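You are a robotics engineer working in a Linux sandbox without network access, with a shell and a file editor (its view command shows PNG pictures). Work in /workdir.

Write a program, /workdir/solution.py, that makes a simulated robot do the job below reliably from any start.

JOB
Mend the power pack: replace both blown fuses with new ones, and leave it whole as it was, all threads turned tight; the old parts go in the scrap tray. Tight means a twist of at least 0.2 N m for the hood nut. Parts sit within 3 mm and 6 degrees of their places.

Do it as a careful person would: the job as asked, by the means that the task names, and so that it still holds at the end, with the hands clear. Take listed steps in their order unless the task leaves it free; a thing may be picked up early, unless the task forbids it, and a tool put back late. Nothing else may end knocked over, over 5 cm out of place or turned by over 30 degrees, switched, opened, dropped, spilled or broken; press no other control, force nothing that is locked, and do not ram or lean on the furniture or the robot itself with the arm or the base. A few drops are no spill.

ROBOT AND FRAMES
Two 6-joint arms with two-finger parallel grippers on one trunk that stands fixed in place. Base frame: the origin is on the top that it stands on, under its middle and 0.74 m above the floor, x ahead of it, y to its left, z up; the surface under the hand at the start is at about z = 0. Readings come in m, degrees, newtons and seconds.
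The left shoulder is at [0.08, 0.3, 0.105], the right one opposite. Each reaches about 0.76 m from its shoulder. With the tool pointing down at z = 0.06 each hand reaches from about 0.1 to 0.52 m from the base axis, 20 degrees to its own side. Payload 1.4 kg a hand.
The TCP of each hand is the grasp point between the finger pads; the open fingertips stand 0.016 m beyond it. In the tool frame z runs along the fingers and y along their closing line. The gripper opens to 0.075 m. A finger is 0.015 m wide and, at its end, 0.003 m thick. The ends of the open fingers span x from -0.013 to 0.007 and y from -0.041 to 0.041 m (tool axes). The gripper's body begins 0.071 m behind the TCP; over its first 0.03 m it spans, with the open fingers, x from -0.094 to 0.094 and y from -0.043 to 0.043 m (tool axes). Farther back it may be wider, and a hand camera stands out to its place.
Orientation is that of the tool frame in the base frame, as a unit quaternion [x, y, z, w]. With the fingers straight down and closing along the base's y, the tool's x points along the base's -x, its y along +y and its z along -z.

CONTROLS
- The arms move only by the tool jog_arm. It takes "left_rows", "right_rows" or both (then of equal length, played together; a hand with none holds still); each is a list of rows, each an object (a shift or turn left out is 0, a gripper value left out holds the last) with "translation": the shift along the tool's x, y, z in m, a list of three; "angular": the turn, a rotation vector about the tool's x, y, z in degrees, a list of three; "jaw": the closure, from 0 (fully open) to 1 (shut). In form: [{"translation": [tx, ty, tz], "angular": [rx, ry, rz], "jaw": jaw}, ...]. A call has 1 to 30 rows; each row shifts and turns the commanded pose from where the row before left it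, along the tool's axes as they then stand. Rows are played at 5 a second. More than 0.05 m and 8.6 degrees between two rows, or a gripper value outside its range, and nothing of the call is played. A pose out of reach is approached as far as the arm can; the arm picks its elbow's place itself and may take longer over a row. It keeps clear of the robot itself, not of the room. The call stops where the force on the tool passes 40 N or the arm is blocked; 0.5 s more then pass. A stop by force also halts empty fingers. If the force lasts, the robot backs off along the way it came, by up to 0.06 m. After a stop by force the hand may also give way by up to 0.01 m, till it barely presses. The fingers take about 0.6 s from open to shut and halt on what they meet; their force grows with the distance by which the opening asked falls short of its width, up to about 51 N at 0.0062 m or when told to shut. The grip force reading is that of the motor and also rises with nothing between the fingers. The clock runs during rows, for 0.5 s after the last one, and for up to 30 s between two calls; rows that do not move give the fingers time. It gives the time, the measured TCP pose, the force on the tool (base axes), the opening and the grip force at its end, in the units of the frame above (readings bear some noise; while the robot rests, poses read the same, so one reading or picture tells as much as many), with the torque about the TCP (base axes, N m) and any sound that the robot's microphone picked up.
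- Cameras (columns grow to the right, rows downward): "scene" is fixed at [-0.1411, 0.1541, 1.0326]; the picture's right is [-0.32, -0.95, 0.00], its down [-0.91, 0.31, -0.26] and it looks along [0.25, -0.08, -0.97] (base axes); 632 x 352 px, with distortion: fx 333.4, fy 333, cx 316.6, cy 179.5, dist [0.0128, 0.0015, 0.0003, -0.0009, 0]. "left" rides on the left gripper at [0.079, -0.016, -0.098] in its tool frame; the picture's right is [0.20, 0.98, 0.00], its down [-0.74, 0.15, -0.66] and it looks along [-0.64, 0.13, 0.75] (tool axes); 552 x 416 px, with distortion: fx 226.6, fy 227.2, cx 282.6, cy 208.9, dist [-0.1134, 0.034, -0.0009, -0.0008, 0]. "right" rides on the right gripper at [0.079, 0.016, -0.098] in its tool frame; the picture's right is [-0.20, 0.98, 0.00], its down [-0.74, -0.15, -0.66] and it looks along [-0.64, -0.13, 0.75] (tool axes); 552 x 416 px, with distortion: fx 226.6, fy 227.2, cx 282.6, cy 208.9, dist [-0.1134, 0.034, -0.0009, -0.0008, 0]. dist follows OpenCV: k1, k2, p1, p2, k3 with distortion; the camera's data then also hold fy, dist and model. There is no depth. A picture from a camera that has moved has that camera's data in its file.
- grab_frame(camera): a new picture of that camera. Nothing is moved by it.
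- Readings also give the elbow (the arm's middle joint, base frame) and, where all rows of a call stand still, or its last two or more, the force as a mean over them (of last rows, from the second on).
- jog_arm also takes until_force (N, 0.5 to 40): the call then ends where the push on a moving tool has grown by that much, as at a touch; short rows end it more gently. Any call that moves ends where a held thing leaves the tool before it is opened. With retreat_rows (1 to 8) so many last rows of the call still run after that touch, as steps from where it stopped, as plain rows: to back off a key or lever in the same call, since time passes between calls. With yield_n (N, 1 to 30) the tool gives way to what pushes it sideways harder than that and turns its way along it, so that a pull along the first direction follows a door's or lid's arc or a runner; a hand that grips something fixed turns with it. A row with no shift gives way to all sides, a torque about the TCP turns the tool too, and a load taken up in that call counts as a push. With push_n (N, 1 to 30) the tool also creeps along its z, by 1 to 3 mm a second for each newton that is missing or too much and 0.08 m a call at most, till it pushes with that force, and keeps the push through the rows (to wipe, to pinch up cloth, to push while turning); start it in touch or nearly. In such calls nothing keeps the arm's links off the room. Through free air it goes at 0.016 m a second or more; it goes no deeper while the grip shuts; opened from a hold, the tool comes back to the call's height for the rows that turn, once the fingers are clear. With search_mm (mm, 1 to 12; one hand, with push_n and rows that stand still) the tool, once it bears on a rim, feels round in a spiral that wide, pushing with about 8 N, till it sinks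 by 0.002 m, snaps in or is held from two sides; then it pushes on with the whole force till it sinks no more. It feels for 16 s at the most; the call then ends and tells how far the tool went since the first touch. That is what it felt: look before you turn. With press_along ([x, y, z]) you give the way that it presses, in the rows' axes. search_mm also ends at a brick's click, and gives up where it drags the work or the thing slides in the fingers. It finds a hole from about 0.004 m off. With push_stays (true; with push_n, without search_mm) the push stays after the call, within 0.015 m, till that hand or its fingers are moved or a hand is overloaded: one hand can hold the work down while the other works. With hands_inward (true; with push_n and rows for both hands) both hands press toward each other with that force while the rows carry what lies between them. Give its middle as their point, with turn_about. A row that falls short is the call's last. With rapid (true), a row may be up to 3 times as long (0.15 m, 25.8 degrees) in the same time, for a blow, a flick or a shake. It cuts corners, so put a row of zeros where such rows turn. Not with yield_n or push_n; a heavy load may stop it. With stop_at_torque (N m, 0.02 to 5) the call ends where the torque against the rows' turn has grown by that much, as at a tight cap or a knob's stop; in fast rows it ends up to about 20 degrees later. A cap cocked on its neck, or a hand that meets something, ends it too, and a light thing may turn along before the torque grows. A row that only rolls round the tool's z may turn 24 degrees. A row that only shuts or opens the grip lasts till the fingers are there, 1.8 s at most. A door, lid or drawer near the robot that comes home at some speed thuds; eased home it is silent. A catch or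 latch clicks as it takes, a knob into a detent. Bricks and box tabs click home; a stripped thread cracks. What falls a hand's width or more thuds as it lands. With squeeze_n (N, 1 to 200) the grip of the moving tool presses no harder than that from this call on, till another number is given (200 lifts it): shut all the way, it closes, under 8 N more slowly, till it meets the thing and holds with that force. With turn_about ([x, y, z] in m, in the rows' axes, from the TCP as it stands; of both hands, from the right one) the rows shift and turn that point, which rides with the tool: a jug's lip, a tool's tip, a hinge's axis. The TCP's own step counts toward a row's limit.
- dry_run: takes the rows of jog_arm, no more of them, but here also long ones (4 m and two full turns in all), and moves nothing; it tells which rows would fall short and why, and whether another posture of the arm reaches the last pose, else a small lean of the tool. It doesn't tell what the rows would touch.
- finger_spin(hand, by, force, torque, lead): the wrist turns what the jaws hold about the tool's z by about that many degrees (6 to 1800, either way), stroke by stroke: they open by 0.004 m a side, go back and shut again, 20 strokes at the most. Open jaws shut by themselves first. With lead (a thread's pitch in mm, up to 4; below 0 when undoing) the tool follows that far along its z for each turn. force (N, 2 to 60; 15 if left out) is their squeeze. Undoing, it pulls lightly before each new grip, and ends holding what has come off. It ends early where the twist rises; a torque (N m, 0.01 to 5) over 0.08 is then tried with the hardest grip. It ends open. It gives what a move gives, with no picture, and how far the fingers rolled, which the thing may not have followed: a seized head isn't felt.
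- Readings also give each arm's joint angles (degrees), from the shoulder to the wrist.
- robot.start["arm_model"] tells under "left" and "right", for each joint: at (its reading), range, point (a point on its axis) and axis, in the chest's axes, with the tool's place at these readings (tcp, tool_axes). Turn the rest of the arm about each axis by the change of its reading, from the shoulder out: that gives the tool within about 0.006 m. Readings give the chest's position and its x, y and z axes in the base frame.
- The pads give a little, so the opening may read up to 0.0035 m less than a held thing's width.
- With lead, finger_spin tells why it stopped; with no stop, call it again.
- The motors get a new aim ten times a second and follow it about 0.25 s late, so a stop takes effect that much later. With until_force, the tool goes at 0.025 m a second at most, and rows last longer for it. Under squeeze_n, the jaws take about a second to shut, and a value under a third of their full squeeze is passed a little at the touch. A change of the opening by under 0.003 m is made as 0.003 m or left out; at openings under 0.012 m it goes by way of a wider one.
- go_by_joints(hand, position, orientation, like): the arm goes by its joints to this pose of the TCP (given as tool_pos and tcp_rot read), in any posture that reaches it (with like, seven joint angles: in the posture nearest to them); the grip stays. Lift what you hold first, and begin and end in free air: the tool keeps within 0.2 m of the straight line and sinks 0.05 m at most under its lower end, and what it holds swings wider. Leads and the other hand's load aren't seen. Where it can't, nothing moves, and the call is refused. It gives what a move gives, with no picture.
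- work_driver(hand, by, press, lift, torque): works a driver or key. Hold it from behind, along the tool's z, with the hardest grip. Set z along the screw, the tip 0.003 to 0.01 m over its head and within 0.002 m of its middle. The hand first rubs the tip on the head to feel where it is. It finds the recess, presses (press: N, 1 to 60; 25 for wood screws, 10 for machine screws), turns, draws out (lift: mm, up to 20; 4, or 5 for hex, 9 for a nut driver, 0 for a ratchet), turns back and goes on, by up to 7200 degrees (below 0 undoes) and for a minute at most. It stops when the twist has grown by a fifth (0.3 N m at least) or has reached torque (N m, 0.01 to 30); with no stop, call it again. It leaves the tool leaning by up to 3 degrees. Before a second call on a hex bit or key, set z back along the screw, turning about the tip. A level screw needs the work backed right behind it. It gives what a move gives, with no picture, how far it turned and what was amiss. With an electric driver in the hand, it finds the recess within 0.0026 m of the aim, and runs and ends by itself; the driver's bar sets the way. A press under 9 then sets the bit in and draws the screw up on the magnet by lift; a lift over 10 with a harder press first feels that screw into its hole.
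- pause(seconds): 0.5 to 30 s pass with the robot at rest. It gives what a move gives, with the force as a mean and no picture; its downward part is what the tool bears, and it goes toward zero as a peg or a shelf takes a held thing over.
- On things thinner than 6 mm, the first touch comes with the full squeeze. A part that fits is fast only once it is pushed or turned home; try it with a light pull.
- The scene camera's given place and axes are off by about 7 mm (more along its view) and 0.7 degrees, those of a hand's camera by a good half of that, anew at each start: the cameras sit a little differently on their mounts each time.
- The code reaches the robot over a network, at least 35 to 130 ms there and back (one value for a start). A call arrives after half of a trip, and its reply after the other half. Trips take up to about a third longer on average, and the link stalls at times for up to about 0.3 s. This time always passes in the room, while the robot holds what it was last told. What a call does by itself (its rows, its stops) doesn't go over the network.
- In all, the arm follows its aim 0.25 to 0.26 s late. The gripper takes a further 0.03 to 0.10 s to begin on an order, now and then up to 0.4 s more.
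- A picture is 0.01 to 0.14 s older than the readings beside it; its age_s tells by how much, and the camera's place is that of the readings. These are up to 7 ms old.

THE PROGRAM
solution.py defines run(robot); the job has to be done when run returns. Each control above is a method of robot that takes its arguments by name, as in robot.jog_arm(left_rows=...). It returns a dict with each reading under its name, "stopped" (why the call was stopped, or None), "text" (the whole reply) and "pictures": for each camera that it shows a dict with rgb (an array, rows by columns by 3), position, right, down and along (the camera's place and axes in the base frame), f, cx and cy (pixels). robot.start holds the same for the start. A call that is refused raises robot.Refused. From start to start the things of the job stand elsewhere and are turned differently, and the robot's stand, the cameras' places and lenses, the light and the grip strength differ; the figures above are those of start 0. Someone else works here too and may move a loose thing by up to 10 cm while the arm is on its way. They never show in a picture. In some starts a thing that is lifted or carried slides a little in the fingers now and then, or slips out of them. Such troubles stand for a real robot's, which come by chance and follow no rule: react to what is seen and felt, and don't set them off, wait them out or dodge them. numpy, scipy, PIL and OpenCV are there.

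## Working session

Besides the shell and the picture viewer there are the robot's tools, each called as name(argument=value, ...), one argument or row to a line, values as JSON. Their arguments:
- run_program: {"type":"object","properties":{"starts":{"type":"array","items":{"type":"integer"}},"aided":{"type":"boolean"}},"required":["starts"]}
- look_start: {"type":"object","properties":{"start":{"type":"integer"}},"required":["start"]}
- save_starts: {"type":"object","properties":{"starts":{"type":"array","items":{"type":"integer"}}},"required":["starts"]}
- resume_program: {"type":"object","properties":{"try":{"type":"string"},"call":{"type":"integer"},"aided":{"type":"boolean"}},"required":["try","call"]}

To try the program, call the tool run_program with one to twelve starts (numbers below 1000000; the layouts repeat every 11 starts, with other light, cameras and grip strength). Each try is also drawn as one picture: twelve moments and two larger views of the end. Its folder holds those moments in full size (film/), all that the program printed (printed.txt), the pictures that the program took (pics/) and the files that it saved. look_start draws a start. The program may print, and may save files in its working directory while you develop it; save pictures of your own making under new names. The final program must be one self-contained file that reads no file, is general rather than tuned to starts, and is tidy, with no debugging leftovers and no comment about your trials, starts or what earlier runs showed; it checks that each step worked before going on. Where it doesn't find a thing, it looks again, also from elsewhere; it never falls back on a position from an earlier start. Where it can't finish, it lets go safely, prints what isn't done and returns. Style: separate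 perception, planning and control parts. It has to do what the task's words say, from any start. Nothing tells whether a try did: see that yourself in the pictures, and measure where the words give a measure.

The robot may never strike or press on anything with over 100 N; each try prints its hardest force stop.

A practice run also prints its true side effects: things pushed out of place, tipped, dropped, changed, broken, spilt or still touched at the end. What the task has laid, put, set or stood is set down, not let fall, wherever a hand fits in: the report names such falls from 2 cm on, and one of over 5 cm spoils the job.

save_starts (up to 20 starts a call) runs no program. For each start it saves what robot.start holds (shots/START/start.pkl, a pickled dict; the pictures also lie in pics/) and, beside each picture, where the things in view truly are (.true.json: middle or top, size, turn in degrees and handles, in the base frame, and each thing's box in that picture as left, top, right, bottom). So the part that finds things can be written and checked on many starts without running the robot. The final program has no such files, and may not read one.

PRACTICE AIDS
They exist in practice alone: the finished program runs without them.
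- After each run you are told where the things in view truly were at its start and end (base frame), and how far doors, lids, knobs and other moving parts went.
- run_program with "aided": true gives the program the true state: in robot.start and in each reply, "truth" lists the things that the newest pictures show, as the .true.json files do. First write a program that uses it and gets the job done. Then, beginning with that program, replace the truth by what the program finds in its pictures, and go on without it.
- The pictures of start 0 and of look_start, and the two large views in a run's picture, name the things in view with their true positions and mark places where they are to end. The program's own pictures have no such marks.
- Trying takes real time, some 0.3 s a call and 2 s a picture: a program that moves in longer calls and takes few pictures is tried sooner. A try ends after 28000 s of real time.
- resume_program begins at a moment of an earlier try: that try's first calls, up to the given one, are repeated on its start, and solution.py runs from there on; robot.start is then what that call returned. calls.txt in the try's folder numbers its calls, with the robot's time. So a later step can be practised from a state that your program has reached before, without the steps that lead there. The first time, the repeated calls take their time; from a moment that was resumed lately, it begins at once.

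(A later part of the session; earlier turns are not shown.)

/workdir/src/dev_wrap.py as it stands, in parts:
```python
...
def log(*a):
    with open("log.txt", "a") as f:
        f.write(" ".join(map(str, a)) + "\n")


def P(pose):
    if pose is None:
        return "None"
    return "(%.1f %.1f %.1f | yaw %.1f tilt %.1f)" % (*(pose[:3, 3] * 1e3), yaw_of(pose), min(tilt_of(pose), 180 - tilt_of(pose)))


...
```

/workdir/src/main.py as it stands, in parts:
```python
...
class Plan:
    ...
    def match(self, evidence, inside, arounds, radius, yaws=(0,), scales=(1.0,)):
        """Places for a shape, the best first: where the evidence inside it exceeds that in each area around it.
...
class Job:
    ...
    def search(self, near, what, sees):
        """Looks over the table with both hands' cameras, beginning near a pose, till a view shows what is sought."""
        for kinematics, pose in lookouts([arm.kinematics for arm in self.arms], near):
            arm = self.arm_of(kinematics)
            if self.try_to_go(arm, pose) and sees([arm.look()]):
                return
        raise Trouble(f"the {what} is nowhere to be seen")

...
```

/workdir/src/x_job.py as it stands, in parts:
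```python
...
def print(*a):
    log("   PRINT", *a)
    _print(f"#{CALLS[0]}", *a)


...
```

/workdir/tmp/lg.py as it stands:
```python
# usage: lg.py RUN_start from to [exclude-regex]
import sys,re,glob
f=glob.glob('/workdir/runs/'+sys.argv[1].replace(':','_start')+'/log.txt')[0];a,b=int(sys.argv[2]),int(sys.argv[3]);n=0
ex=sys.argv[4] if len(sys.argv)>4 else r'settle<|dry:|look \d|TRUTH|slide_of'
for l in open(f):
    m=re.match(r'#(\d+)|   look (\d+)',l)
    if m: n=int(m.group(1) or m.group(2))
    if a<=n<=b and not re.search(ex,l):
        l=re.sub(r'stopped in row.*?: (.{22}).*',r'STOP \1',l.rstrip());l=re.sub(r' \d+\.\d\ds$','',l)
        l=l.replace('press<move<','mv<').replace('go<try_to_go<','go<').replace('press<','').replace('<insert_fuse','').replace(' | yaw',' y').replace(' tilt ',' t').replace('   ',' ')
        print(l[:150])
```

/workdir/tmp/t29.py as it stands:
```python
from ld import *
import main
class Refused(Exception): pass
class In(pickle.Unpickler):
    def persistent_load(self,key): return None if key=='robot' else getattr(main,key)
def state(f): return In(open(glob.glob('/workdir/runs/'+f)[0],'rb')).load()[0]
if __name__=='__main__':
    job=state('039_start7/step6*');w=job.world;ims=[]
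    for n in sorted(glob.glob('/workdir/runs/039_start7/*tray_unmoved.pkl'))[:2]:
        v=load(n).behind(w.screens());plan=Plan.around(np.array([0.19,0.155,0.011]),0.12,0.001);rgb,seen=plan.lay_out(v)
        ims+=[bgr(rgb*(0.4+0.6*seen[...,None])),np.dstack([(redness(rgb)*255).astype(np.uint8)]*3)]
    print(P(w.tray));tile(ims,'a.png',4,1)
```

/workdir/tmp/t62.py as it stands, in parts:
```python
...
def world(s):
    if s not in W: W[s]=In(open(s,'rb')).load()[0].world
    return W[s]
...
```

```bash
cd /workdir/tmp; cat > t85.py <<'EOF'
import sys,re,glob
for run in sys.argv[1:]:
  for f in sorted(glob.glob('/workdir/runs/%s*/log.txt'%run)):
    L=open(f).read().split('\n');cur=[];side=''
    for l in L:
        m=re.match(r'#(\d+) (\w)',l)
        if m: n=int(m.group(1));side=m.group(2)
        if 'EXP' in l: print(f[-10:-8],side,l[7:])
        if 'clip along' in l: cur.append('%s/%s'%(l.split()[2],l.split()[6]))
        if 'snap' in l: cur.append('SNAP')
        if cur and re.search('move<push_in',l): cur.append('|')
        if 'push_in ->' in l or ('PRINT' in l and cur): print(f[-10:-8],side,'#%d'%n,'   REAL',*cur,'OK' if 'push_in' in l else 'FAIL');cur=[]
EOF
python3 t85.py 048_start44 048_start45 048_start50 048_start52
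```

```text
44 l raise -1.4/5.7 0.3/5.9 0.3/6.1 0.7/6.6 1.2/6.8 1.5/6.9 1.5/8.2 6.7/9.4
44 l roll -1.8/5.7 -0.8/6.1 0.4/5.4 0.7/6.4 0.9/6.2 0.7/6.2 1.6/4.1
44 l sway -1.9/5.4 -1.3/6.0 -1.4/5.9 -1.3/6.0 -1.1/6.0 -1.1/5.9 -0.1/5.7
44 l raise 0.3/6.1 1.0/6.4 1.0/6.3 1.1/6.4 1.2/6.5 1.3/6.8 1.4/8.3 9.0/9.9
44 l slid -0.0 True
44 l #434    REAL -1.4/6.6 1.2/7.3 1.1/7.1 1.2/7.4 1.3/8.2 8.4/7.0 -2.5/6.1 1.0/7.2 1.1/7.3 1.2/7.7 1.4/8.1 8.1/6.8 -0.1/6.2 0.8/7.0 0.8/7.0 1.0/7.2 1.3/7.5 1.3/8.6 8.6/6.7 FAIL
44 l raise -1.9/6.0 -0.6/6.7 -0.1/6.9 1.0/7.0 1.3/7.1 1.2/7.1 1.4/9.0 1.4/9.2 6.3/10.1
44 l roll -2.3/6.7 -0.9/6.8 1.1/6.7 1.2/7.1 1.3/7.4 1.1/7.1 1.3/5.1
44 l sway -1.9/6.3 1.0/7.2 1.0/7.0 0.9/6.9 1.0/6.9 0.9/7.0 1.5/4.8
44 l raise 1.6/8.9 6.8/9.2 8.7/8.7
44 l slid -0.0 True
44 l #542    REAL -1.1/6.4 0.9/7.2 1.2/7.4 1.3/7.6 1.3/8.2 7.4/6.6 7.0/5.6 6.9/6.1 6.9/4.8 5.7/6.2 FAIL
44 l raise -1.9/5.4 -0.5/5.8 -0.4/5.7 -0.3/5.8 -0.1/5.8 0.4/7.0 0.2/8.2 6.1/8.9
44 l roll -2.3/4.9 -1.6/5.4 -0.6/5.0 -0.2/5.1 -0.3/5.3 -0.2/4.9 0.5/3.2
44 l sway -2.3/5.7 0.2/6.5 -0.0/6.3 -0.0/6.2 -0.0/6.4 -0.0/6.3 0.6/4.1
44 l raise -0.6/5.4 -0.1/6.0 0.0/6.2 0.2/7.1 0.2/7.2 4.8/8.7
44 l slid -0.0 True
44 l #659    REAL -1.3/5.9 0.1/6.4 0.1/6.3 -0.1/6.9 0.3/8.1 7.9/6.7 -3.0/6.1 0.1/6.6 0.2/6.5 0.3/7.1 0.4/7.4 7.5/7.1 -0.7/6.4 0.1/7.0 0.2/7.1 0.7/8.0 7.9/6.7 FAIL
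44 l raise -0.5/5.4 -0.2/5.7 -0.1/5.8 0.1/5.7 1.0/6.1 1.1/6.0 1.0/7.0 1.3/7.8 1.4/8.3 10.0/9.3
44 l roll -1.3/5.4 0.5/6.0 0.9/5.9 0.8/6.3 1.0/6.3 1.0/6.7 1.5/4.4
44 l sway -2.0/6.0 0.6/6.4 0.5/6.3 0.6/6.3 0.7/6.3 0.6/6.2 1.1/4.3
44 l raise 0.2/6.0 0.4/6.1 0.5/6.1 0.8/6.4 0.8/6.5 1.0/7.6 7.2/9.0
44 l slid -0.0 True
44 l #754    REAL -0.0/6.2 0.6/6.5 0.7/6.4 0.8/6.5 0.9/6.8 1.6/8.8 10.4/6.0 9.6/5.0 9.4/6.1 9.5/4.5 9.4/5.8 FAIL
44 l raise -1.8/5.6 -0.5/6.2 -0.6/6.1 -0.4/6.2 1.1/6.9 1.3/7.4 1.4/8.5 1.9/9.2 9.3/9.8
44 l roll -2.1/5.9 -1.5/6.3 0.8/6.1 0.8/6.2 0.9/6.6 0.9/6.7 1.4/4.6
44 l sway -1.8/5.9 0.9/6.8 0.6/6.6 0.7/6.4 0.7/6.5 0.7/6.6 1.5/4.6
44 l raise 0.0/5.9 0.8/6.2 0.9/6.1 1.0/6.2 1.1/6.6 1.4/7.8 1.4/7.8 1.6/9.0 7.5/10.0
44 l slid -0.0 True
44 l #864    REAL -1.3/5.6 -0.6/6.0 -0.5/6.0 -0.3/6.1 1.2/6.8 1.4/4.6 SNAP -0.1/-1.0 0.5/-0.1 OK
44 l raise -2.4/5.6 -0.0/6.0 0.6/6.1 0.7/6.0 0.9/6.5 1.1/8.6 7.6/8.9
44 l roll -2.4/5.6 0.5/6.4 0.6/6.9 0.5/6.6 0.7/6.4 0.6/6.4 1.0/4.6
44 l sway -2.6/6.5 0.4/7.0 0.4/6.6 0.4/7.0 0.5/6.5 0.6/6.6 1.0/4.8
44 l raise 0.8/8.0 6.0/8.0 7.3/8.2
44 l slid 0.1 True
44 l #991    REAL -1.6/6.0 0.6/6.2 0.6/6.2 0.7/6.2 0.9/7.5 7.4/5.9 6.9/5.0 6.5/5.6 6.7/4.4 6.6/5.5 FAIL
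44 l raise -2.6/7.0 1.2/7.6 1.2/7.4 1.3/7.5 1.4/8.1 4.7/9.1
44 l roll -2.7/6.0 -1.0/6.9 1.5/6.8 1.2/6.5 1.3/7.0 1.4/6.9 1.9/5.3
44 l sway -2.9/6.2 -1.0/6.6 -0.6/6.4 -0.5/6.3 -0.4/6.3 -0.3/6.5 1.7/4.3
44 l raise -0.9/6.4 0.3/6.4 0.5/6.4 1.3/6.8 1.4/7.0 1.5/8.4 7.0/9.7
44 l slid -0.4 True
44 l #1101    REAL -1.9/5.8 -1.2/6.2 -1.1/6.2 -1.1/6.3 -0.0/6.8 5.8/6.3 -3.9/5.6 -2.6/5.9 -1.6/6.6 1.4/4.4 SNAP 0.2/-1.5 0.6/-0.3 OK
45 r raise -2.0/5.8 0.7/7.0 1.7/6.8 1.8/6.9 1.9/8.0 5.5/9.0
45 r roll -2.8/5.7 1.3/6.5 1.2/6.4 1.1/5.8 1.2/6.2 1.2/6.2 1.7/3.4
45 r sway -1.9/5.5 1.6/6.4 1.4/6.3 1.5/6.1 1.4/6.1 1.5/6.1 1.4/3.2
45 r raise 0.6/5.6 1.7/6.1 1.6/6.0 1.7/6.1 1.8/6.4 1.9/6.5 2.2/8.6 9.4/10.4
45 r slid -0.0 True
45 r #372    REAL -1.2/5.4 1.0/6.0 1.1/6.0 1.7/6.5 1.6/7.2 1.5/3.7 SNAP 0.4/-1.9 0.8/-0.9 OK
45 l raise -1.5/5.8 -1.2/6.1 -1.1/6.2 -1.1/6.1 -1.0/6.2 1.4/7.4 2.0/9.2 2.0/9.2 6.2/9.4
45 l roll -1.8/6.0 -1.2/6.2 0.3/5.9 1.2/6.6 1.0/6.5 1.2/6.4 1.8/4.2
45 l sway -2.3/5.7 -1.1/6.3 -0.5/6.4 -0.2/6.1 -0.1/6.1 0.2/6.5 1.4/4.1
45 l raise 0.5/5.9 1.0/6.5 1.1/6.7 1.1/6.7 1.3/7.1 1.4/7.3 5.3/9.5
45 l slid -0.0 True
45 l #499    REAL -1.6/6.4 0.9/7.0 1.1/7.1 1.2/7.5 1.4/8.5 8.0/6.2 7.5/5.4 7.4/6.5 7.5/5.1 4.6/6.2 FAIL
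45 l raise -2.0/5.7 0.4/6.8 0.6/6.8 0.7/6.9 0.8/6.9 0.7/7.8 1.1/8.5 8.2/9.4
45 l roll -1.8/6.1 0.4/6.6 0.2/6.6 0.4/6.4 0.5/6.8 0.4/7.1 1.0/4.9
45 l sway -2.3/5.4 0.6/6.7 0.3/6.3 0.5/6.4 0.3/6.4 0.3/6.5 1.3/4.2
45 l raise -0.2/6.7 0.7/7.3 1.0/7.7 0.9/7.7 0.9/7.7 5.6/9.2
45 l slid -0.0 True
45 l #601    REAL -1.0/5.6 0.3/6.4 0.5/6.4 0.5/7.2 1.0/4.5 SNAP -0.4/-1.5 0.2/-0.3 OK
50 l raise -2.1/5.5 -1.5/6.1 -1.4/6.1 -1.3/6.1 -0.6/6.4 -0.5/6.3 2.1/8.1 2.3/8.5 3.9/9.7 6.9/9.5
50 l roll -1.4/6.7 1.8/7.6 1.7/7.1 2.0/7.6 2.2/7.7 2.2/7.7 2.3/5.9
50 l sway -1.4/5.7 -0.7/6.1 -0.7/5.9 -0.5/6.0 -0.4/6.0 -0.3/6.0 1.4/5.2
50 l raise 0.2/6.6 1.6/6.9 1.6/6.8 1.7/6.8 1.8/7.2 2.0/8.8 2.1/9.1 7.7/10.2
50 l slid -0.0 True
50 l #409    REAL -1.0/6.4 1.5/6.8 1.6/6.8 1.7/6.8 1.8/6.9 1.9/7.3 5.7/9.9 -3.4/6.1 -1.0/6.8 1.0/6.9 2.0/7.4 2.1/7.7 7.6/7.2 -0.2/6.0 1.5/6.8 1.9/7.0 1.9/7.4 2.3/5.3 SNAP 0.5/-0.4 0.9/0.2 OK
50 r raise -1.6/5.6 -0.3/6.5 -0.0/6.7 -0.0/6.6 1.6/7.2 1.6/8.3 3.4/9.9 8.6/9.8
50 r roll -1.9/5.7 -0.2/6.3 0.8/5.9 0.9/6.0 0.9/6.3 0.9/5.9 1.7/3.5
50 r sway -2.6/5.4 -1.3/6.3 -1.0/6.2 -0.9/6.1 -0.6/5.8 -0.5/5.8 0.4/3.6
50 r raise -0.0/5.5 0.8/6.2 0.9/6.5 1.0/6.7 1.2/7.2 1.5/8.2 5.2/9.6
50 r slid 0.1 True
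50 r #520    REAL -1.8/5.9 1.3/7.0 1.3/7.1 1.4/7.2 1.6/7.7 1.5/4.6 SNAP 0.1/-1.4 0.7/-0.3 OK
52 r raise -1.8/5.4 -1.3/6.1 -1.1/6.2 -0.9/6.3 -0.2/6.6 2.0/7.6 2.1/8.8 7.1/10.1
52 r roll -1.8/5.6 -1.1/6.4 -0.1/6.2 1.0/6.3 1.2/6.0 1.4/6.1 2.1/3.8
52 r sway -2.4/5.7 -0.5/6.7 0.5/6.8 0.7/6.8 1.0/6.8 1.6/6.9 1.8/4.2
52 r raise -0.2/5.9 1.9/7.3 2.0/7.4 2.0/7.5 1.9/8.7 1.9/8.7 7.4/10.0
52 r slid -0.2 True
52 r #346    REAL -1.4/6.0 1.0/7.0 2.1/7.5 2.1/7.5 2.2/8.0 2.2/4.4 SNAP 1.0/-1.0 1.0/-0.3 OK
52 l raise -1.0/5.5 -0.4/6.1 -0.4/6.0 -0.2/6.1 0.1/6.4 2.3/7.5 2.4/8.7 2.6/9.3 8.8/10.1
52 l roll -2.0/5.4 -0.9/5.8 -0.5/5.8 0.4/5.9 1.0/5.8 1.3/5.5 2.1/4.7
52 l sway -1.5/6.2 -0.4/6.7 -0.2/6.4 -0.0/6.5 0.1/6.5 0.2/6.5 1.6/5.2
52 l raise 0.0/6.3 0.5/6.4 0.6/6.4 0.8/6.5 1.9/7.3 2.1/8.7 2.2/8.9 6.7/10.0
52 l slid -0.0 True
52 l #513    REAL -1.0/5.9 -0.3/6.0 -0.3/6.1 -0.2/6.1 -0.2/6.1 0.5/6.8 2.0/5.4 SNAP 0.9/-0.2 1.0/1.0 OK
```

```bash
cd /workdir/tmp; python3 t85.py 048_start51 048_start53 | grep -v "raise\|slid\|sway" | cut -c1-200; python3 lg.py 048:52 346 400
```

```text
51 l roll -1.9/6.6 1.5/7.6 2.2/6.7 2.2/6.2 2.0/6.9 2.2/6.8 2.3/4.8
51 l #413    REAL -2.2/5.5 -1.4/6.3 -1.5/6.2 -1.5/6.3 -1.4/6.4 -0.9/6.7 2.5/7.8 7.1/6.9 -3.4/4.7 -2.1/5.0 -2.1/5.0 -2.0/5.1 -1.9/5.2 -1.8/5.2 -1.6/5.3 -0.7/6.6 4.5/7.0 -0.6/6.5 0.2/6.7 0.3/6.6 0.4/6.7
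51 l roll -1.1/5.4 -0.7/5.8 0.5/5.9 0.8/6.0 0.9/6.0 0.8/5.7 0.8/3.9
51 l #540    REAL -1.2/6.7 0.7/6.8 0.7/6.9 0.7/6.8 0.9/7.7 6.8/6.6 6.5/5.6 6.0/5.8 6.6/4.7 6.0/5.5 FAIL
51 l roll -2.2/5.7 -0.9/6.1 0.6/5.5 1.1/5.9 1.0/5.6 0.8/5.1 1.9/3.2
51 l #639    REAL -1.3/6.1 0.1/6.4 0.5/6.4 1.1/6.5 1.0/6.7 1.4/8.0 8.3/6.0 7.5/5.2 7.7/6.0 7.8/4.6 3.7/6.9 FAIL
51 l roll -3.1/6.2 -0.5/6.7 1.4/7.1 1.3/6.3 1.1/6.4 1.0/6.7 1.3/4.7
51 l #754    REAL -2.7/6.1 -2.1/6.6 -0.2/6.8 1.4/6.7 1.3/7.6 8.3/6.6 -3.8/4.8 -3.0/5.4 -2.9/5.4 -2.8/5.4 -2.7/5.6 -2.4/5.9 -2.1/6.3 5.1/6.7 -0.4/5.7 0.9/6.3 1.0/6.2 1.0/6.2 1.2/6.7 1.7/8.9 7.0/6.5 FAI
51 l roll -2.2/6.0 -0.1/6.5 1.0/6.2 0.9/5.8 1.1/5.9 0.8/6.7 1.6/4.7
51 l #866    REAL -1.6/5.3 -0.6/5.7 -0.5/5.8 -0.4/6.1 1.1/6.9 5.8/6.2 -2.0/6.3 -0.3/6.2 0.0/6.2 0.3/6.4 0.8/6.4 1.2/7.9 8.4/6.0 7.5/4.9 6.5/5.8 6.9/4.8 5.0/5.6 FAIL
51 l roll -1.2/5.8 -0.5/6.4 1.0/5.9 1.1/6.0 1.1/6.4 0.9/5.9 1.3/3.7
51 l #988    REAL -0.7/6.7 0.8/7.1 1.0/7.0 1.4/8.2 9.6/5.9 9.1/5.0 6.4/5.9 7.1/4.7 6.7/5.5 FAIL
53 l roll -1.1/7.1 0.3/6.8 0.7/6.0 1.0/6.2 1.3/6.0 1.1/6.4 1.0/9.1
53 l #405    REAL -1.4/7.1 0.1/7.1 0.1/7.0 0.1/7.0 0.2/7.1 0.3/7.2 0.4/7.1 0.7/7.9 5.7/9.8 -3.3/7.5 0.2/7.3 0.2/7.1 0.4/7.5 0.5/7.4 0.7/7.4 1.2/9.1 5.8/9.9 -0.2/7.9 0.3/8.2 0.3/8.2 1.1/9.1 1.4/9.4 FAI
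53 l roll -1.9/5.7 1.1/6.8 1.3/6.7 1.3/6.7 1.2/6.8 1.2/7.0 2.0/4.5
53 l #515    REAL -0.8/6.3 1.2/6.8 1.5/6.9 1.6/7.8 8.2/6.6 -3.1/6.2 1.3/7.0 1.5/7.2 1.5/8.3 7.7/6.6 -0.7/6.7 1.2/7.6 1.3/7.6 1.4/8.0 1.6/8.5 8.4/6.8 7.8/5.5 5.9/6.3 6.4/5.4 5.8/6.4 FAIL
53 l roll -1.7/5.4 -0.9/6.1 -0.3/5.8 0.1/5.7 0.7/6.0 1.3/5.9 2.0/4.3
53 l #625    REAL -0.6/6.4 1.4/7.2 1.8/7.6 1.8/7.5 1.8/7.6 2.2/8.3 7.5/7.1 -3.6/5.4 -2.0/5.3 -1.8/5.2 -1.6/5.6 -1.5/5.8 -0.7/6.9 1.9/4.8 SNAP 1.3/-0.7 1.3/0.1 OK
53 l roll -2.1/6.0 -1.2/6.2 1.2/6.4 1.3/6.3 1.2/6.3 1.3/6.3 1.8/4.2
53 l #774    REAL -1.1/4.9 -0.3/5.5 -0.2/5.3 -0.5/5.8 -0.1/5.8 0.8/6.7 7.6/6.0 -3.3/5.4 -0.1/6.4 0.2/6.5 0.5/6.4 1.5/7.1 7.2/6.0 -0.6/5.7 0.4/6.4 0.4/6.3 0.5/6.4 1.0/6.6 1.5/7.0 7.3/6.0 FAIL
53 l roll -2.3/6.0 -1.5/6.6 1.8/7.2 1.6/6.9 1.6/6.9 1.6/6.9 2.1/4.7
53 l #879    REAL -2.0/6.4 -1.0/6.8 -0.8/6.8 -0.6/6.9 0.0/7.1 2.2/8.4 7.7/6.6 7.3/5.9 6.9/6.4 7.5/5.4 6.9/6.4 FAIL
53 l roll -1.4/5.6 -0.7/6.0 1.4/6.4 1.4/6.3 1.5/6.5 1.6/6.7 1.8/4.5
53 l #989    REAL -2.1/5.5 -1.0/6.3 -0.8/6.3 0.6/6.8 1.2/7.0 2.0/6.0 -2.9/6.0 -0.7/6.2 -0.2/6.2 0.8/6.7 1.4/7.1 8.0/5.6 7.5/4.9 7.2/5.6 7.7/4.5 6.1/5.6 FAIL
53 l roll -1.9/5.7 -1.0/6.4 2.0/6.7 2.3/7.2 2.1/7.2 2.1/7.1 2.5/4.9
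53 l #1090    REAL -0.5/6.1 0.6/6.8 0.6/6.8 0.9/6.9 2.1/7.4 2.1/7.4 2.2/7.8 8.1/6.2 8.1/5.4 7.5/5.9 7.8/4.7 6.9/5.5 FAIL
53 l roll -0.7/6.5 0.9/6.7 1.2/7.1 1.2/8.0 9.4/7.4 10.0/7.5 10.8/5.9
53 l #1187    REAL -0.6/6.2 0.6/6.4 0.6/6.6 0.7/6.7 1.1/7.0 1.2/7.2 8.3/5.9 8.0/5.0 7.1/5.7 7.5/4.6 7.1/5.6 FAIL
#346 r push_in 3 (102.3 -88.6 71.8 y89 t0.5) lag 0.8 1.1 -1.8 / -0.3 Fz -1.8 Tz 0.02 w8.7 g56
 clip along 1.0 lateral -0.8 rise -0.3
 push_in -> None
#347 r release<fit_fuse 1 (102.3 -88.3 71.7 y89 t0.5) lag 0.7 0.8 -1.7 / -0.0 Fz 0.1 Tz 0.03 w23.7 g0
#348 r move 3 (100.2 -88.2 95.1 y89 t0.5) lag 2.1 -0.1 1.6 / 0.0 Fz -0.8 Tz 0.01 w23.7 g0
 find_board -> (131.4 -57.7 0.4 y -91.1 t0.3)
 time None
===== 9 fit the second new fuse call 349
#351 r go<withdraw<try_to_go 16 (253.2 -351.6 158.2 y-15 t0.1) lag -0.1 -0.1 1.8 / -0.4 Fz 1.7 Tz -0.01 w23.7 g0
#353 l go<approach 20 (-44.5 152.8 63.4 y-72 t20.3) lag -0.2 0.2 -1.0 / -0.1 Fz 1.1 Tz -0.01 w23.7 g0
 approach -> ('left', Grasp(width=0.01, gap=0.007, yaw=0, lean=20, roll=0, offset=0))
 sees new fuse True table (-30.3 140.6 5.0 y -71.5 t0.0)
#355 l move 5 (-47.8 166.7 98.6 y-72 t20.0) lag -0.8 -0.7 2.2 / 0.2 Fz -0.5 Tz -0.03 w23.7 g0
#357 l go<approach 13 (-28.5 141.3 66.7 y-161 t0.2) lag -0.9 -0.4 -1.1 / -0.2 Fz 0.9 Tz 0.0 w47.7 g0
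 approach -> ('left', Grasp(width=0.038, gap=0.005, yaw=270, lean=0, roll=0, offset=0))
 sees new fuse True table (11.4 187.5 5.0 y -75.7 t0.0)
#359 l move 5 (-28.2 141.8 106.9 y-161 t0.2) lag -0.2 -0.3 -0.1 / 0.1 Fz -1.2 Tz -0.04 w47.7 g0
 detour room 20 13 0.2s
 detour room 20 13 0.2s
 detour room 20 13 0.1s
 detour room 20 22 0.0s
#365 l go<approach 3 (11.6 186.4 66.6 y-166 t0.2) lag 0.8 1.3 -0.9 / 0.1 Fz 1.4 Tz 0.0 w47.7 g0
 approach -> ('left', Grasp(width=0.038, gap=0.005, yaw=270, lean=0, roll=0, offset=0))
 sees new fuse True table (10.4 187.5 5.0 y -76.2 t0.0)
#367 l move 4 (11.3 187.2 43.0 y-166 t0.2) lag -0.0 0.4 -2.4 / -0.1 Fz 0.2 Tz 0.0 w47.7 g0
 sees new fuse True table (9.6 188.3 5.0 y -77.5 t0.0)
#370 l move 2 (9.9 189.0 26.8 y-167 t0.2) lag 0.6 -0.6 -1.2 / -0.2 Fz 0.6 Tz 0.03 w47.7 g0
 sees new fuse True table (9.9 187.9 5.0 y -77.6 t0.0)
#373 l touch 2 (10.7 188.4 26.0 y-167 t0.1) lag 0.0 -0.4 -7.4 / -0.3 Fz 10.3 Tz -0.07 w47.6 g0
#374 l touch 2 (11.2 188.0 25.3 y-167 t0.2) lag -0.5 -0.1 -11.8 / -0.4 Fz 14.0 Tz -0.03 w47.5 g0
#375 l stop_pressing<touch<touch_down 2 (11.8 188.1 26.4 y-167 t0.5) lag -0.6 -0.2 -1.1 / -0.1 Fz 0.1 Tz 0.01 w47.7 g0
 touch -> 10.8
#376 l move 2 (18.0 192.5 35.2 y-168 t0.2) lag -0.6 -1.1 1.3 / 0.1 Fz -1.8 Tz 0.02 w47.7 g0
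#378 l touch 3 (18.1 191.0 30.4 y-168 t0.3) lag -0.8 0.4 -1.0 / 0.0 Fz 0.9 Tz -0.02 w47.7 g0
#379 l touch 2 (18.1 191.1 26.1 y-168 t0.2) lag -0.9 0.3 -1.7 / -0.1 Fz 1.5 Tz 0.01 w47.7 g0
#380 l touch 2 (17.6 191.0 25.8 y-168 t0.3) lag -0.4 0.3 -6.4 / -0.1 Fz 6.7 Tz -0.03 w47.7 g0
#381 l stop_pressing<touch<touch_down 1 (18.4 191.0 26.2 y-167 t0.3) lag -0.8 0.0 -0.4 / -0.1 Fz 1.1 Tz 0.02 w47.7 g0
 touch -> -0.2
#383 l grip<take_hold<pick_up 1 (17.5 190.6 26.4 y-168 t0.6) lag -0.9 0.6 -0.6 / -0.2 Fz 0.4 Tz 0.01 w0.0 g43
 PRINT Trying to fit the second new fuse: the fingers didn't shut on the new fuse.
#384 l stop_pressing<get_clear<attempt 1 (18.1 190.1 26.1 y-168 t0.6) lag -0.6 0.5 0.3 / 0.0 Fz 0.6 Tz 0.0 w0.0 g43
#385 l release<get_clear<attempt 1 (17.6 190.4 26.1 y-168 t0.6) lag -0.1 0.2 0.3 / 0.0 Fz -0.6 Tz 0.01 w12.0 g0
#386 l move 11 (18.4 190.9 110.0 y-168 t0.5) lag -0.7 -0.5 1.2 / 0.0 Fz -0.9 Tz 0.02 w12.0 g0
#387 r stop_pressing<get_clear<attempt 1 (253.1 -351.4 157.7 y-15 t0.1) lag 0.1 -0.2 0.5 / -0.0 Fz 0.3 Tz 0.03 w23.7 g0
#389 l go<approach 10 (-1.6 179.5 72.4 y121 t19.8) lag 0.4 0.4 0.1 / -0.3 Fz 1.0 Tz 0.04 w26.0 g0
 approach -> ('left', Grasp(width=0.01, gap=0.008, yaw=198, lean=0, roll=-20, offset=0))
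 sees new fuse True table (7.5 190.0 5.0 y -82.5 t0.0)
#391 l move 5 (-13.2 171.9 108.3 y121 t10.6) lag 0.1 0.7 1.7 / 0.3 Fz -0.2 Tz 0.04 w26.0 g0
#393 l go<approach 9 (3.4 188.4 65.9 y-172 t0.1) lag -0.3 1.1 -0.3 / 0.0 Fz 0.1 Tz 0.02 w48.0 g0
 approach -> ('left', Grasp(width=0.038, gap=0.005, yaw=270, lean=0, roll=0, offset=0.0055))
 sees new fuse True table (7.1 189.3 5.0 y -83.3 t0.0)
#395 l move 4 (3.4 188.4 41.8 y-173 t0.3) lag -0.8 0.5 -1.2 / -0.4 Fz 0.1 Tz -0.01 w48.0 g0
 sees new fuse True table (6.5 189.7 5.0 y -84.6 t0.0)
#398 l move 2 (3.5 188.6 26.0 y-174 t0.0) lag -1.6 0.8 -0.4 / -0.3 Fz 0.3 Tz 0.0 w48.0 g0
 sees new fuse True table (5.9 189.5 5.0 y -84.4 t0.0)
```

```bash
cd /workdir/tmp; python3 lg.py 048:53 255 345 'settle<|dry:|TRUTH|slide_of|experiment' ; python3 t85.py 048_start53 | head -6 | cut -c1-200; python3 lg.py 048:52 398 440
```

```text
 look 255_l_set_down
 sees blown fuse True tray (184.2 135.1 9.0 y -179.4 t0.0)
 time None
===== 8 fit the first new fuse call 255
 detour room 20 46 0.8s
#258 l go<approach 46 (-39.2 156.8 65.6 y-83 t10.0) lag 0.3 -0.9 -1.0 / 0.1 Fz 0.1 Tz -0.03 w23.6 g0
 approach -> ('left', Grasp(width=0.01, gap=0.007, yaw=0, lean=0, roll=10, offset=0))
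 look 259_l_close_in
 sees new fuse False table (-28.3 156.3 5.0 y -83.3 t0.0)
#260 l move 5 (-46.4 156.4 103.8 y-83 t10.3) lag 0.3 -0.2 1.3 / -0.0 Fz -0.3 Tz -0.01 w23.6 g0
#262 l go<search 7 (-66.6 158.3 158.9 y-132 t0.5) lag -0.5 0.6 1.1 / -0.2 Fz -1.6 Tz 0.01 w23.6 g0
 look 263_l_search
 sees new fuse True table (-7.4 95.5 5.0 y -82.5 t0.0)
#265 l go<approach 8 (-12.3 122.9 60.0 y-83 t30.3) lag 1.4 0.4 -1.3 / 0.4 Fz 1.5 Tz -0.07 w23.6 g0
 approach -> ('left', Grasp(width=0.01, gap=0.007, yaw=0, lean=30, roll=0, offset=0))
 look 266_l_close_in
 sees new fuse False table (-7.4 95.5 5.0 y -82.5 t0.0)
#267 l move 4 (-10.2 110.4 38.3 y-82 t30.5) lag 0.8 0.5 -1.3 / -0.2 Fz 1.3 Tz 0.03 w23.6 g0
 look 269_l_close_in
 sees new fuse False table (-7.4 95.5 5.0 y -82.5 t0.0)
#270 l move 2 (-8.8 103.0 26.2 y-82 t30.2) lag 0.4 0.5 -2.2 / -0.2 Fz 0.7 Tz 0.04 w23.6 g0
 look 272_l_close_in
 sees new fuse False table (-7.4 95.5 5.0 y -82.5 t0.0)
#273 l touch 2 (-8.0 98.8 19.5 y-82 t30.1) lag 0.3 -0.3 -1.0 / -0.1 Fz 3.7 Tz 0.04 w23.6 g0
#274 l touch 2 (-7.9 98.8 19.4 y-83 t30.2) lag 0.1 -0.4 -6.0 / 0.0 Fz 8.2 Tz 0.09 w23.6 g0
#275 l stop_pressing<touch<touch_down 1 (-7.9 98.8 19.6 y-83 t30.2) lag 0.0 0.0 -0.2 / -0.0 Fz 1.1 Tz 0.02 w23.6 g0
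 touch -> 4.1
#276 l move 2 (-9.8 106.9 27.0 y-82 t29.9) lag 0.2 0.2 2.6 / -0.1 Fz -0.5 Tz -0.05 w23.6 g0
#278 l touch 3 (-9.8 105.9 24.0 y-82 t30.1) lag 0.1 1.2 -1.5 / -0.2 Fz 1.4 Tz 0.02 w23.6 g0
#279 l touch 2 (-10.1 106.7 19.7 y-82 t30.1) lag 0.4 0.2 -2.2 / -0.1 Fz 3.4 Tz 0.02 w23.6 g0
#280 l touch 2 (-9.7 106.7 19.6 y-82 t30.1) lag -0.1 0.2 -7.1 / -0.1 Fz 8.7 Tz 0.07 w23.6 g0
#281 l stop_pressing<touch<touch_down 1 (-9.8 106.6 19.7 y-82 t30.1) lag 0.2 0.0 -0.1 / 0.1 Fz -0.3 Tz -0.02 w23.6 g0
 touch -> 0.1
#284 l grip<take_hold<pick_up 1 (-9.6 107.4 19.9 y-83 t29.9) lag 0.1 0.3 -0.2 / -0.0 Fz 1.0 Tz -0.02 w8.6 g52
 look 285_l_take_hold
 best_fit new fuse moved [ 0. -0.  0.] 0
#286 l move 5 (-11.5 128.2 53.4 y-83 t29.8) lag -0.8 -1.0 1.2 / 0.1 Fz -2.6 Tz -0.04 w8.6 g52
#288 l go<set_down 20 (314.5 213.2 61.5 y-30 t29.9) lag 1.3 0.9 -1.3 / 0.0 Fz 1.2 Tz 0.0 w8.6 g52
#289 l move 3 (337.7 201.5 29.9 y-30 t30.0) lag -0.5 0.1 -1.1 / 0.1 Fz 0.4 Tz -0.02 w8.6 g52
#290 l touch 3 (337.9 201.1 21.8 y-30 t30.0) lag -0.6 0.5 -2.0 / -0.0 Fz 1.2 Tz -0.05 w8.6 g53
#291 l touch 2 (337.6 201.0 16.5 y-30 t30.0) lag -0.4 0.6 -1.6 / -0.0 Fz 1.9 Tz -0.03 w8.6 g52
#292 l touch 2 (336.7 201.3 13.5 y-30 t30.0) lag 0.7 0.3 -3.7 / -0.0 Fz 3.7 Tz -0.01 w8.6 g52
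#293 l touch 2 (337.1 201.3 13.1 y-30 t30.1) lag 0.4 0.3 -8.3 / -0.1 Fz 7.3 Tz 0.01 w8.6 g52
#294 l stop_pressing<touch<set_down 1 (337.4 201.1 14.0 y-30 t30.3) lag -0.3 0.2 -1.0 / 0.0 Fz 1.3 Tz -0.06 w8.6 g52
 touch -> -2.8
#295 l set_down 1 (336.5 201.8 14.8 y-30 t29.8) lag 0.9 -0.8 1.3 / -0.0 Fz -3.3 Tz 0.01 w8.6 g52
#296 l release<set_down<park 1 (337.1 201.9 15.9 y-30 t30.1) lag 0.3 -0.9 0.2 / -0.0 Fz 0.1 Tz 0.0 w20.6 g0
#297 l move 6 (314.5 213.5 58.0 y-30 t29.8) lag 0.9 0.9 1.2 / -0.2 Fz -0.9 Tz 0.04 w20.6 g0
 look 298_l_set_down
 sees new fuse True table (340.5 201.1 5.0 y 153.1 t0.0)
#300 l go<approach 4 (338.5 201.4 65.5 y-27 t0.3) lag 1.1 0.1 0.1 / -0.1 Fz 0.6 Tz -0.02 w23.6 g0
 approach -> ('left', Grasp(width=0.01, gap=0.007, yaw=180, lean=0, roll=0, offset=0))
 look 301_l_close_in
 sees new fuse True table (341.8 198.7 5.0 y 151.4 t0.0)
#302 l move 4 (340.6 199.9 43.6 y-28 t0.1) lag 0.4 -0.8 -3.0 / -0.3 Fz 0.6 Tz 0.02 w23.6 g0
 look 304_l_close_in
 sees new fuse True table (341.3 198.8 5.0 y 149.1 t0.0)
#305 l move 2 (340.4 198.6 26.1 y-31 t0.3) lag 0.1 0.7 -0.5 / -0.1 Fz 1.7 Tz 0.03 w23.6 g0
 look 308_l_close_in
 sees new fuse True table (340.9 198.9 5.0 y 149.6 t0.0)
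#309 l touch 2 (338.9 199.4 17.2 y-31 t0.1) lag 1.1 0.0 1.4 / 0.1 Fz -0.5 Tz -0.06 w23.6 g0
#310 l touch 2 (340.6 198.9 15.2 y-31 t0.6) lag -0.5 0.6 -1.7 / 0.2 Fz -0.2 Tz -0.02 w23.6 g0
#311 l stop_pressing<touch<touch_down 1 (341.0 198.7 15.3 y-31 t0.6) lag -0.4 0.1 -0.1 / 0.0 Fz 0.0 Tz 0.02 w23.6 g0
 touch -> -0.3
#313 l grip<take_hold<pick_up 1 (339.9 199.1 14.5 y-31 t0.5) lag 0.0 0.2 0.6 / 0.1 Fz 0.5 Tz 0.05 w8.6 g52
 look 314_l_take_hold
 best_fit new fuse moved [-0.1  0.  -0. ] 1
#315 l move 4 (339.1 198.4 50.7 y-31 t0.1) lag 0.5 0.8 3.9 / 0.0 Fz -0.5 Tz 0.0 w8.6 g52
#317 l go<hover 18 (106.2 -29.4 106.0 y-89 t9.4) lag 0.2 -0.2 -1.0 / -0.1 Fz 0.2 Tz 0.0 w8.6 g52
 look 318_l_look_at_pack
 find_board -> (135.2 -61.2 0.3 y -89.1 t0.3)
 best_fit new fuse moved [0.1 0.  0. ] 1
#319 l move 3 (105.7 -30.9 89.2 y-89 t9.8) lag 0.7 0.5 -4.0 / 0.1 Fz 0.7 Tz -0.01 w8.6 g52
 look 321_l_look_at_pack
 find_board -> (135.3 -60.7 -0.2 y -89.2 t0.3)
 best_fit new fuse moved [0.1 0.  0. ] 1
#322 l move 1 (105.3 -30.0 85.1 y-89 t9.7) lag 1.1 -0.1 -0.4 / 0.1 Fz 0.9 Tz 0.0 w8.6 g52
#337 l move 1 (106.7 -25.5 84.5 y-89 t9.9) lag -0.4 0.8 0.1 / 0.0 Fz -0.8 Tz 0.01 w8.6 g52
 EXP raise -1.4/7.0 0.2/7.2 0.2/7.2 0.3/7.1 0.5/7.2 0.6/7.2 0.7/7.3 1.8/9.6 4.3/10.7 4.4/11.0 4.7/11.8
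53 l raise -1.4/7.0 0.2/7.2 0.2/7.2 0.3/7.1 0.5/7.2 0.6/7.2 0.7/7.3 1.8/9.6 4.3/10.7 4.4/11.0 4.7/11.8
53 l roll -1.1/7.1 0.3/6.8 0.7/6.0 1.0/6.2 1.3/6.0 1.1/6.4 1.0/9.1
53 l sway -2.2/7.0 0.3/7.2 0.3/7.2 0.4/7.2 0.5/7.2 0.5/7.2 0.8/9.2
53 l raise -0.3/8.1 0.4/8.6 0.5/8.6 0.7/8.9 3.0/10.2 4.6/11.2
53 l slid -0.0 True
53 l #405    REAL -1.4/7.1 0.1/7.1 0.1/7.0 0.1/7.0 0.2/7.1 0.3/7.2 0.4/7.1 0.7/7.9 5.7/9.8 -3.3/7.5 0.2/7.3 0.2/7.1 0.4/7.5 0.5/7.4 0.7/7.4 1.2/9.1 5.8/9.9 -0.2/7.9 0.3/8.2 0.3/8.2 1.1/9.1 1.4/9.4 FAI
#398 l move 2 (3.5 188.6 26.0 y-174 t0.0) lag -1.6 0.8 -0.4 / -0.3 Fz 0.3 Tz 0.0 w48.0 g0
 sees new fuse True table (5.9 189.5 5.0 y -84.4 t0.0)
#401 l touch 2 (1.9 188.4 19.5 y-175 t0.2) lag -0.4 0.7 -1.0 / 0.3 Fz 1.3 Tz 0.02 w48.0 g0
#402 l touch 2 (1.8 188.4 16.7 y-175 t0.3) lag -0.4 0.6 -3.2 / 0.5 Fz 4.7 Tz -0.02 w47.8 g0
#403 l touch 2 (2.0 188.2 16.5 y-175 t0.3) lag -0.7 0.8 -8.0 / 0.4 Fz 10.2 Tz -0.05 w47.8 g0
#404 l stop_pressing<touch<touch_down 1 (2.9 188.5 16.8 y-175 t0.1) lag -0.9 -0.3 -0.3 / 0.0 Fz -0.8 Tz 0.0 w47.8 g0
 touch -> 1.2
#408 l grip<take_hold<pick_up 1 (1.9 188.6 16.9 y-174 t0.5) lag -0.5 1.6 -0.6 / -0.1 Fz 2.1 Tz -0.01 w36.8 g56
 best_fit new fuse moved [0.  0.4 0. ] 0.75
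#410 l move 5 (3.2 190.1 55.5 y-174 t0.3) lag -1.2 -1.1 1.5 / 0.0 Fz -0.9 Tz 0.01 w36.8 g56
#412 l go<set_down 30 (347.4 300.0 66.6 y-0 t0.9) lag -2.2 0.0 -1.0 / 0.0 Fz 0.8 Tz 0.01 w36.8 g56
#413 l move 3 (345.7 300.3 28.6 y0 t0.2) lag -0.4 -0.3 -1.0 / -0.2 Fz 1.1 Tz 0.0 w36.8 g56
#414 l touch 3 (345.6 300.3 20.2 y0 t0.2) lag -0.3 -0.3 -1.5 / -0.1 Fz 0.7 Tz -0.02 w36.8 g56
#415 l touch 2 (346.0 300.9 15.3 y0 t0.2) lag -0.7 -1.0 -1.6 / -0.2 Fz 0.2 Tz 0.04 w36.8 g56
#416 l touch 2 (346.8 300.5 12.2 y0 t0.3) lag -1.4 -0.6 -3.6 / -0.1 Fz 2.9 Tz -0.01 w36.8 g56
#417 l touch 2 (346.8 300.8 11.9 y0 t0.3) lag -1.3 -0.9 -8.3 / -0.2 Fz 6.9 Tz -0.02 w36.8 g56
#418 l stop_pressing<touch<set_down 1 (345.6 300.4 12.9 y-0 t0.2) lag 1.2 0.5 -1.0 / 0.2 Fz -1.3 Tz 0.0 w36.8 g56
 touch -> -2.7
#419 l set_down 1 (344.4 301.6 13.6 y0 t0.5) lag 1.2 -1.2 1.4 / -0.2 Fz -0.6 Tz 0.02 w36.8 g56
#420 l release<set_down<park 1 (345.5 300.5 15.2 y-0 t0.4) lag 0.1 -0.1 -0.2 / 0.0 Fz 0.3 Tz -0.03 w48.8 g0
#421 l move 6 (345.2 301.3 64.1 y0 t1.0) lag 0.6 -1.0 1.1 / -0.1 Fz -1.6 Tz 0.02 w48.8 g0
 sees new fuse True table (337.0 302.3 5.0 y 90.6 t0.0)
#424 l go<approach 12 (337.8 303.9 64.9 y-89 t0.2) lag -0.8 -0.6 0.7 / 0.0 Fz 0.3 Tz 0.01 w23.8 g0
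 approach -> ('left', Grasp(width=0.01, gap=0.007, yaw=180, lean=0, roll=0, offset=0))
 sees new fuse True table (341.4 305.2 5.0 y 89.9 t0.0)
#426 l move 4 (341.9 306.1 41.6 y-90 t0.1) lag -0.4 0.2 -1.0 / -0.2 Fz -0.3 Tz 0.01 w23.8 g0
 sees new fuse True table (340.5 305.4 5.0 y 91.3 t0.0)
#428 l move 2 (341.1 306.2 27.3 y-89 t0.3) lag -0.6 0.2 -1.8 / 0.3 Fz 1.0 Tz 0.0 w23.8 g0
 sees new fuse True table (340.8 304.6 5.0 y 91.1 t0.0)
#431 l touch 2 (342.0 306.1 20.1 y-89 t0.3) lag -1.2 -0.5 -1.5 / -0.1 Fz 1.1 Tz -0.02 w23.8 g0
#432 l touch 2 (342.0 306.4 15.0 y-89 t0.4) lag -1.2 -0.9 -1.5 / -0.1 Fz 0.7 Tz 0.01 w23.8 g0
#433 l touch 2 (342.1 306.1 12.2 y-89 t0.4) lag -1.3 -0.6 -3.7 / -0.3 Fz 4.2 Tz 0.02 w23.8 g0
#434 l touch 2 (342.2 305.7 11.9 y-89 t0.4) lag -1.3 -0.2 -8.4 / -0.3 Fz 7.3 Tz 0.0 w23.8 g0
#435 l stop_pressing<touch<touch_down 1 (342.1 306.0 12.5 y-89 t0.4) lag 0.1 -0.3 -0.6 / 0.0 Fz 1.1 Tz -0.01 w23.7 g0
 touch -> -3.1
#436 l move 2 (340.9 303.9 21.4 y-89 t0.2) lag 0.4 -0.4 1.1 / -0.1 Fz -0.9 Tz 0.02 w23.8 g0
#437 l touch 2 (343.0 303.3 17.7 y-89 t0.3) lag -1.6 0.2 -2.2 / -0.1 Fz 0.5 Tz 0.0 w23.8 g0
#438 l touch 2 (342.2 303.9 12.5 y-89 t0.3) lag -0.8 -0.4 -1.9 / -0.3 Fz 0.5 Tz -0.01 w23.8 g0
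#439 l touch 2 (342.4 303.8 12.0 y-89 t0.3) lag -0.9 -0.3 -6.5 / -0.1 Fz 5.4 Tz 0.01 w23.8 g0
#440 l stop_pressing<touch<touch_down 1 (341.8 304.4 12.5 y-89 t0.2) lag 0.6 -0.6 -0.5 / -0.2 Fz 0.1 Tz 0.0 w23.8 g0
 touch -> -0.1
```

```bash
cd /workdir/tmp; cat t51.py; python3 t51.py 048
```

```text
# moves of loose things that the hand didn't make
from ld import *
for run in sorted(r for p in sys.argv[1:] for r in glob.glob('/workdir/runs/%s*'%p)):
    last={};out=[];held=False
    for f in sorted(glob.glob(run+'/[0-9]*.pkl'),key=lambda f:int(os.path.basename(f).split('_')[0])):
        d=pickle.load(open(f,'rb'));now={}
        if not d['truth']: continue
        for t in d['truth']:
            if 'centre' in t and t['name'] in('new fuse','hood nut','scrap tray','blown fuse','fuse rest','power pack hood','power pack chassis','power pack leaflet'): now.setdefault(t['name'],[]).append(np.array(t['centre']+[t['yaw']/1e3]))
        for n,ps in now.items():
            if len(ps)<(2 if n in('new fuse','hood nut','blown fuse') else 1): continue
            if n in last and not (d['held'] and n.endswith(d['held'])):
                a=[p for p in ps if min(np.linalg.norm((p-q)[:3]) for q in last[n])>0.0035];b=[q for q in last[n] if min(np.linalg.norm((p-q)[:3]) for p in ps)>0.0035]
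                if a and b and abs(a[0][2]-b[0][2])<0.02 and np.linalg.norm((a[0]-b[0])[:2])<0.12: out.append('%s %s %s->%s'%(os.path.basename(f)[:-4],n.replace('power pack ',''),(b[0]*1e3).round().astype(int),(a[0]*1e3).round().astype(int)))
            last[n]=ps
    print(run[14:],*out,sep='\n    ')
048_start44
    867_l_look_at_pack new fuse [106 -22  74  90]->[107 -30  61  90]
    1104_l_look_at_pack new fuse [106 -83  76  90]->[107 -88  61  90]
048_start45
    214_r_set_down leaflet [ 400 -181  133 -105]->[ 407 -177  133 -104]
    375_r_look_at_pack new fuse [ 105 -100   75  -90]->[107 -89  61 -90]
    604_l_look_at_pack new fuse [107 -24  77 -91]->[107 -30  61 -90]
048_start50
    303_l_set_down new fuse [  1 200   5 114]->[ -45  142    5 -149]
    412_l_look_at_pack new fuse [107 -24  74 -90]->[107 -31  61 -90]
    523_r_look_at_pack new fuse [106 -94  75  90]->[107 -89  61  90]
048_start51
    416_l_look_at_pack new fuse [106 -26  75 -91]->[107 -31  62 -90]
048_start52
    349_r_look_at_pack new fuse [106 -96  75 -90]->[107 -89  61 -90]
    354_l_close_in new fuse [-37 131   5 -71]->[-22 173   5 -72]
    358_l_close_in new fuse [-22 173   5 -72]->[ 10 189   5 -74]
    390_l_close_in new fuse [ 10 189   5 -74]->[  7 192   5 -81]
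    390_l_close_in fuse rest [ 65 145  11 -90]->[ 61 160  11 -92]
    516_l_look_at_pack new fuse [106 -25  75  90]->[107 -31  61  90]
048_start53
    259_l_close_in new fuse [-24 161   5  96]->[ -3 104   5  96]
    628_l_look_at_pack new fuse [106 -23  74  90]->[107 -31  61  90]
    662_l_set_down new fuse [-46 121   5 -61]->[-36 100   5  29]
```

```bash
cd /workdir/tmp; python3 lg.py 048:45 195 216 'settle<|TRUTH|slide_of'; python3 - <<'EOF'
from t29 import *
j=state('048_start45/step7*')
print(P(j.world.leaflet))
j=state('048_start52/step9*')
print(P(j.world.rest))
EOF
grep "=====" /workdir/runs/048_start45/log.txt
```

```text
#198 r grip<take_hold<remove_hood 1 (143.6 -62.9 111.7 y90 t16.0) lag 0.0 1.0 0.7 / 0.1 Fz -0.8 Tz -0.01 w13.5 g59
 look 199_r_take_hold
 find_hood -> (143.2 -59.4 0.1 y 90.3 t0.2)
#200 r move 9 (142.9 -64.4 170.4 y91 t15.1) lag 0.7 1.4 4.1 / -0.2 Fz -4.1 Tz 0.0 w13.5 g59
#201 r move 2 (143.6 -65.8 191.3 y90 t14.9) lag -0.7 1.4 1.1 / 0.0 Fz -5.4 Tz -0.02 w13.5 g60
 look 202_r_remove_hood
 find_hood -> (142.3 -64.3 79.7 y 90.5 t1.1)
 detour room 20 None 2.9s
 detour room 10 None 3.0s
 detour room 4 43 2.3s
#205 r go<set_down 43 (202.8 -427.2 109.5 y-30 t14.7) lag 2.4 -4.5 4.0 / 0.0 Fz -3.9 Tz -0.03 w13.5 g59
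#206 r move 3 (216.9 -439.3 77.8 y-30 t15.6) lag 0.3 0.8 -0.3 / -0.2 Fz -0.3 Tz 0.0 w13.5 g58
#207 r touch 3 (216.5 -438.7 69.5 y-30 t15.6) lag 0.6 0.2 -1.0 / -0.2 Fz -1.8 Tz 0.01 w13.5 g59
#208 r touch 2 (216.6 -439.7 66.0 y-30 t15.6) lag 0.5 1.2 -2.4 / 0.1 Fz 1.3 Tz -0.02 w13.5 g60
#209 r touch 2 (216.9 -440.1 64.9 y-30 t15.7) lag 0.2 1.6 -6.3 / 0.5 Fz 7.0 Tz -0.05 w13.5 g59
#210 r stop_pressing<touch<set_down 1 (216.9 -440.4 65.2 y-30 t15.6) lag 0.0 0.3 -0.3 / 0.0 Fz -1.0 Tz 0.01 w13.5 g60
 touch -> -0.3
#211 r set_down 1 (215.5 -440.2 66.4 y-30 t15.3) lag 1.4 -0.2 0.8 / -0.0 Fz -3.2 Tz -0.01 w13.5 g59
#212 r release<set_down<park 1 (216.0 -440.3 66.4 y-30 t15.4) lag 0.9 -0.1 0.8 / 0.1 Fz -1.6 Tz 0.04 w25.5 g0
#213 r move 5 (205.6 -434.1 115.1 y-30 t15.9) lag -0.7 1.0 -0.4 / -0.0 Fz -1.3 Tz -0.02 w25.5 g0
 look 214_r_set_down
 find_hood -> (216.5 -445.0 -46.9 y -30.6 t1.3)
 sees hood True table (216.5 -445.0 -46.0 y -30.6 t0.0)
#216 r go<hover 17 (144.1 -65.7 155.8 y91 t15.9) lag -0.4 2.7 1.2 / -0.1 Fz -0.9 Tz -0.06 w75.0 g0
(316.0 -162.0 0.0 | yaw -104.0 tilt 0.0)
(61.3 147.6 0.0 | yaw 90.0 tilt 0.0)
===== 0 draw the hands back call 0
===== 1 find the pack call 6
===== 2 find the tray and the new fuses call 60
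===== 3 take the first nut off call 60
===== 4 take the second nut off call 124
===== 5 take the hood off call 190
===== 6 put the first blown fuse in the tray call 217
===== 7 put the second blown fuse in the tray call 239
===== 8 fit the first new fuse call 260
===== 9 fit the second new fuse call 375
```

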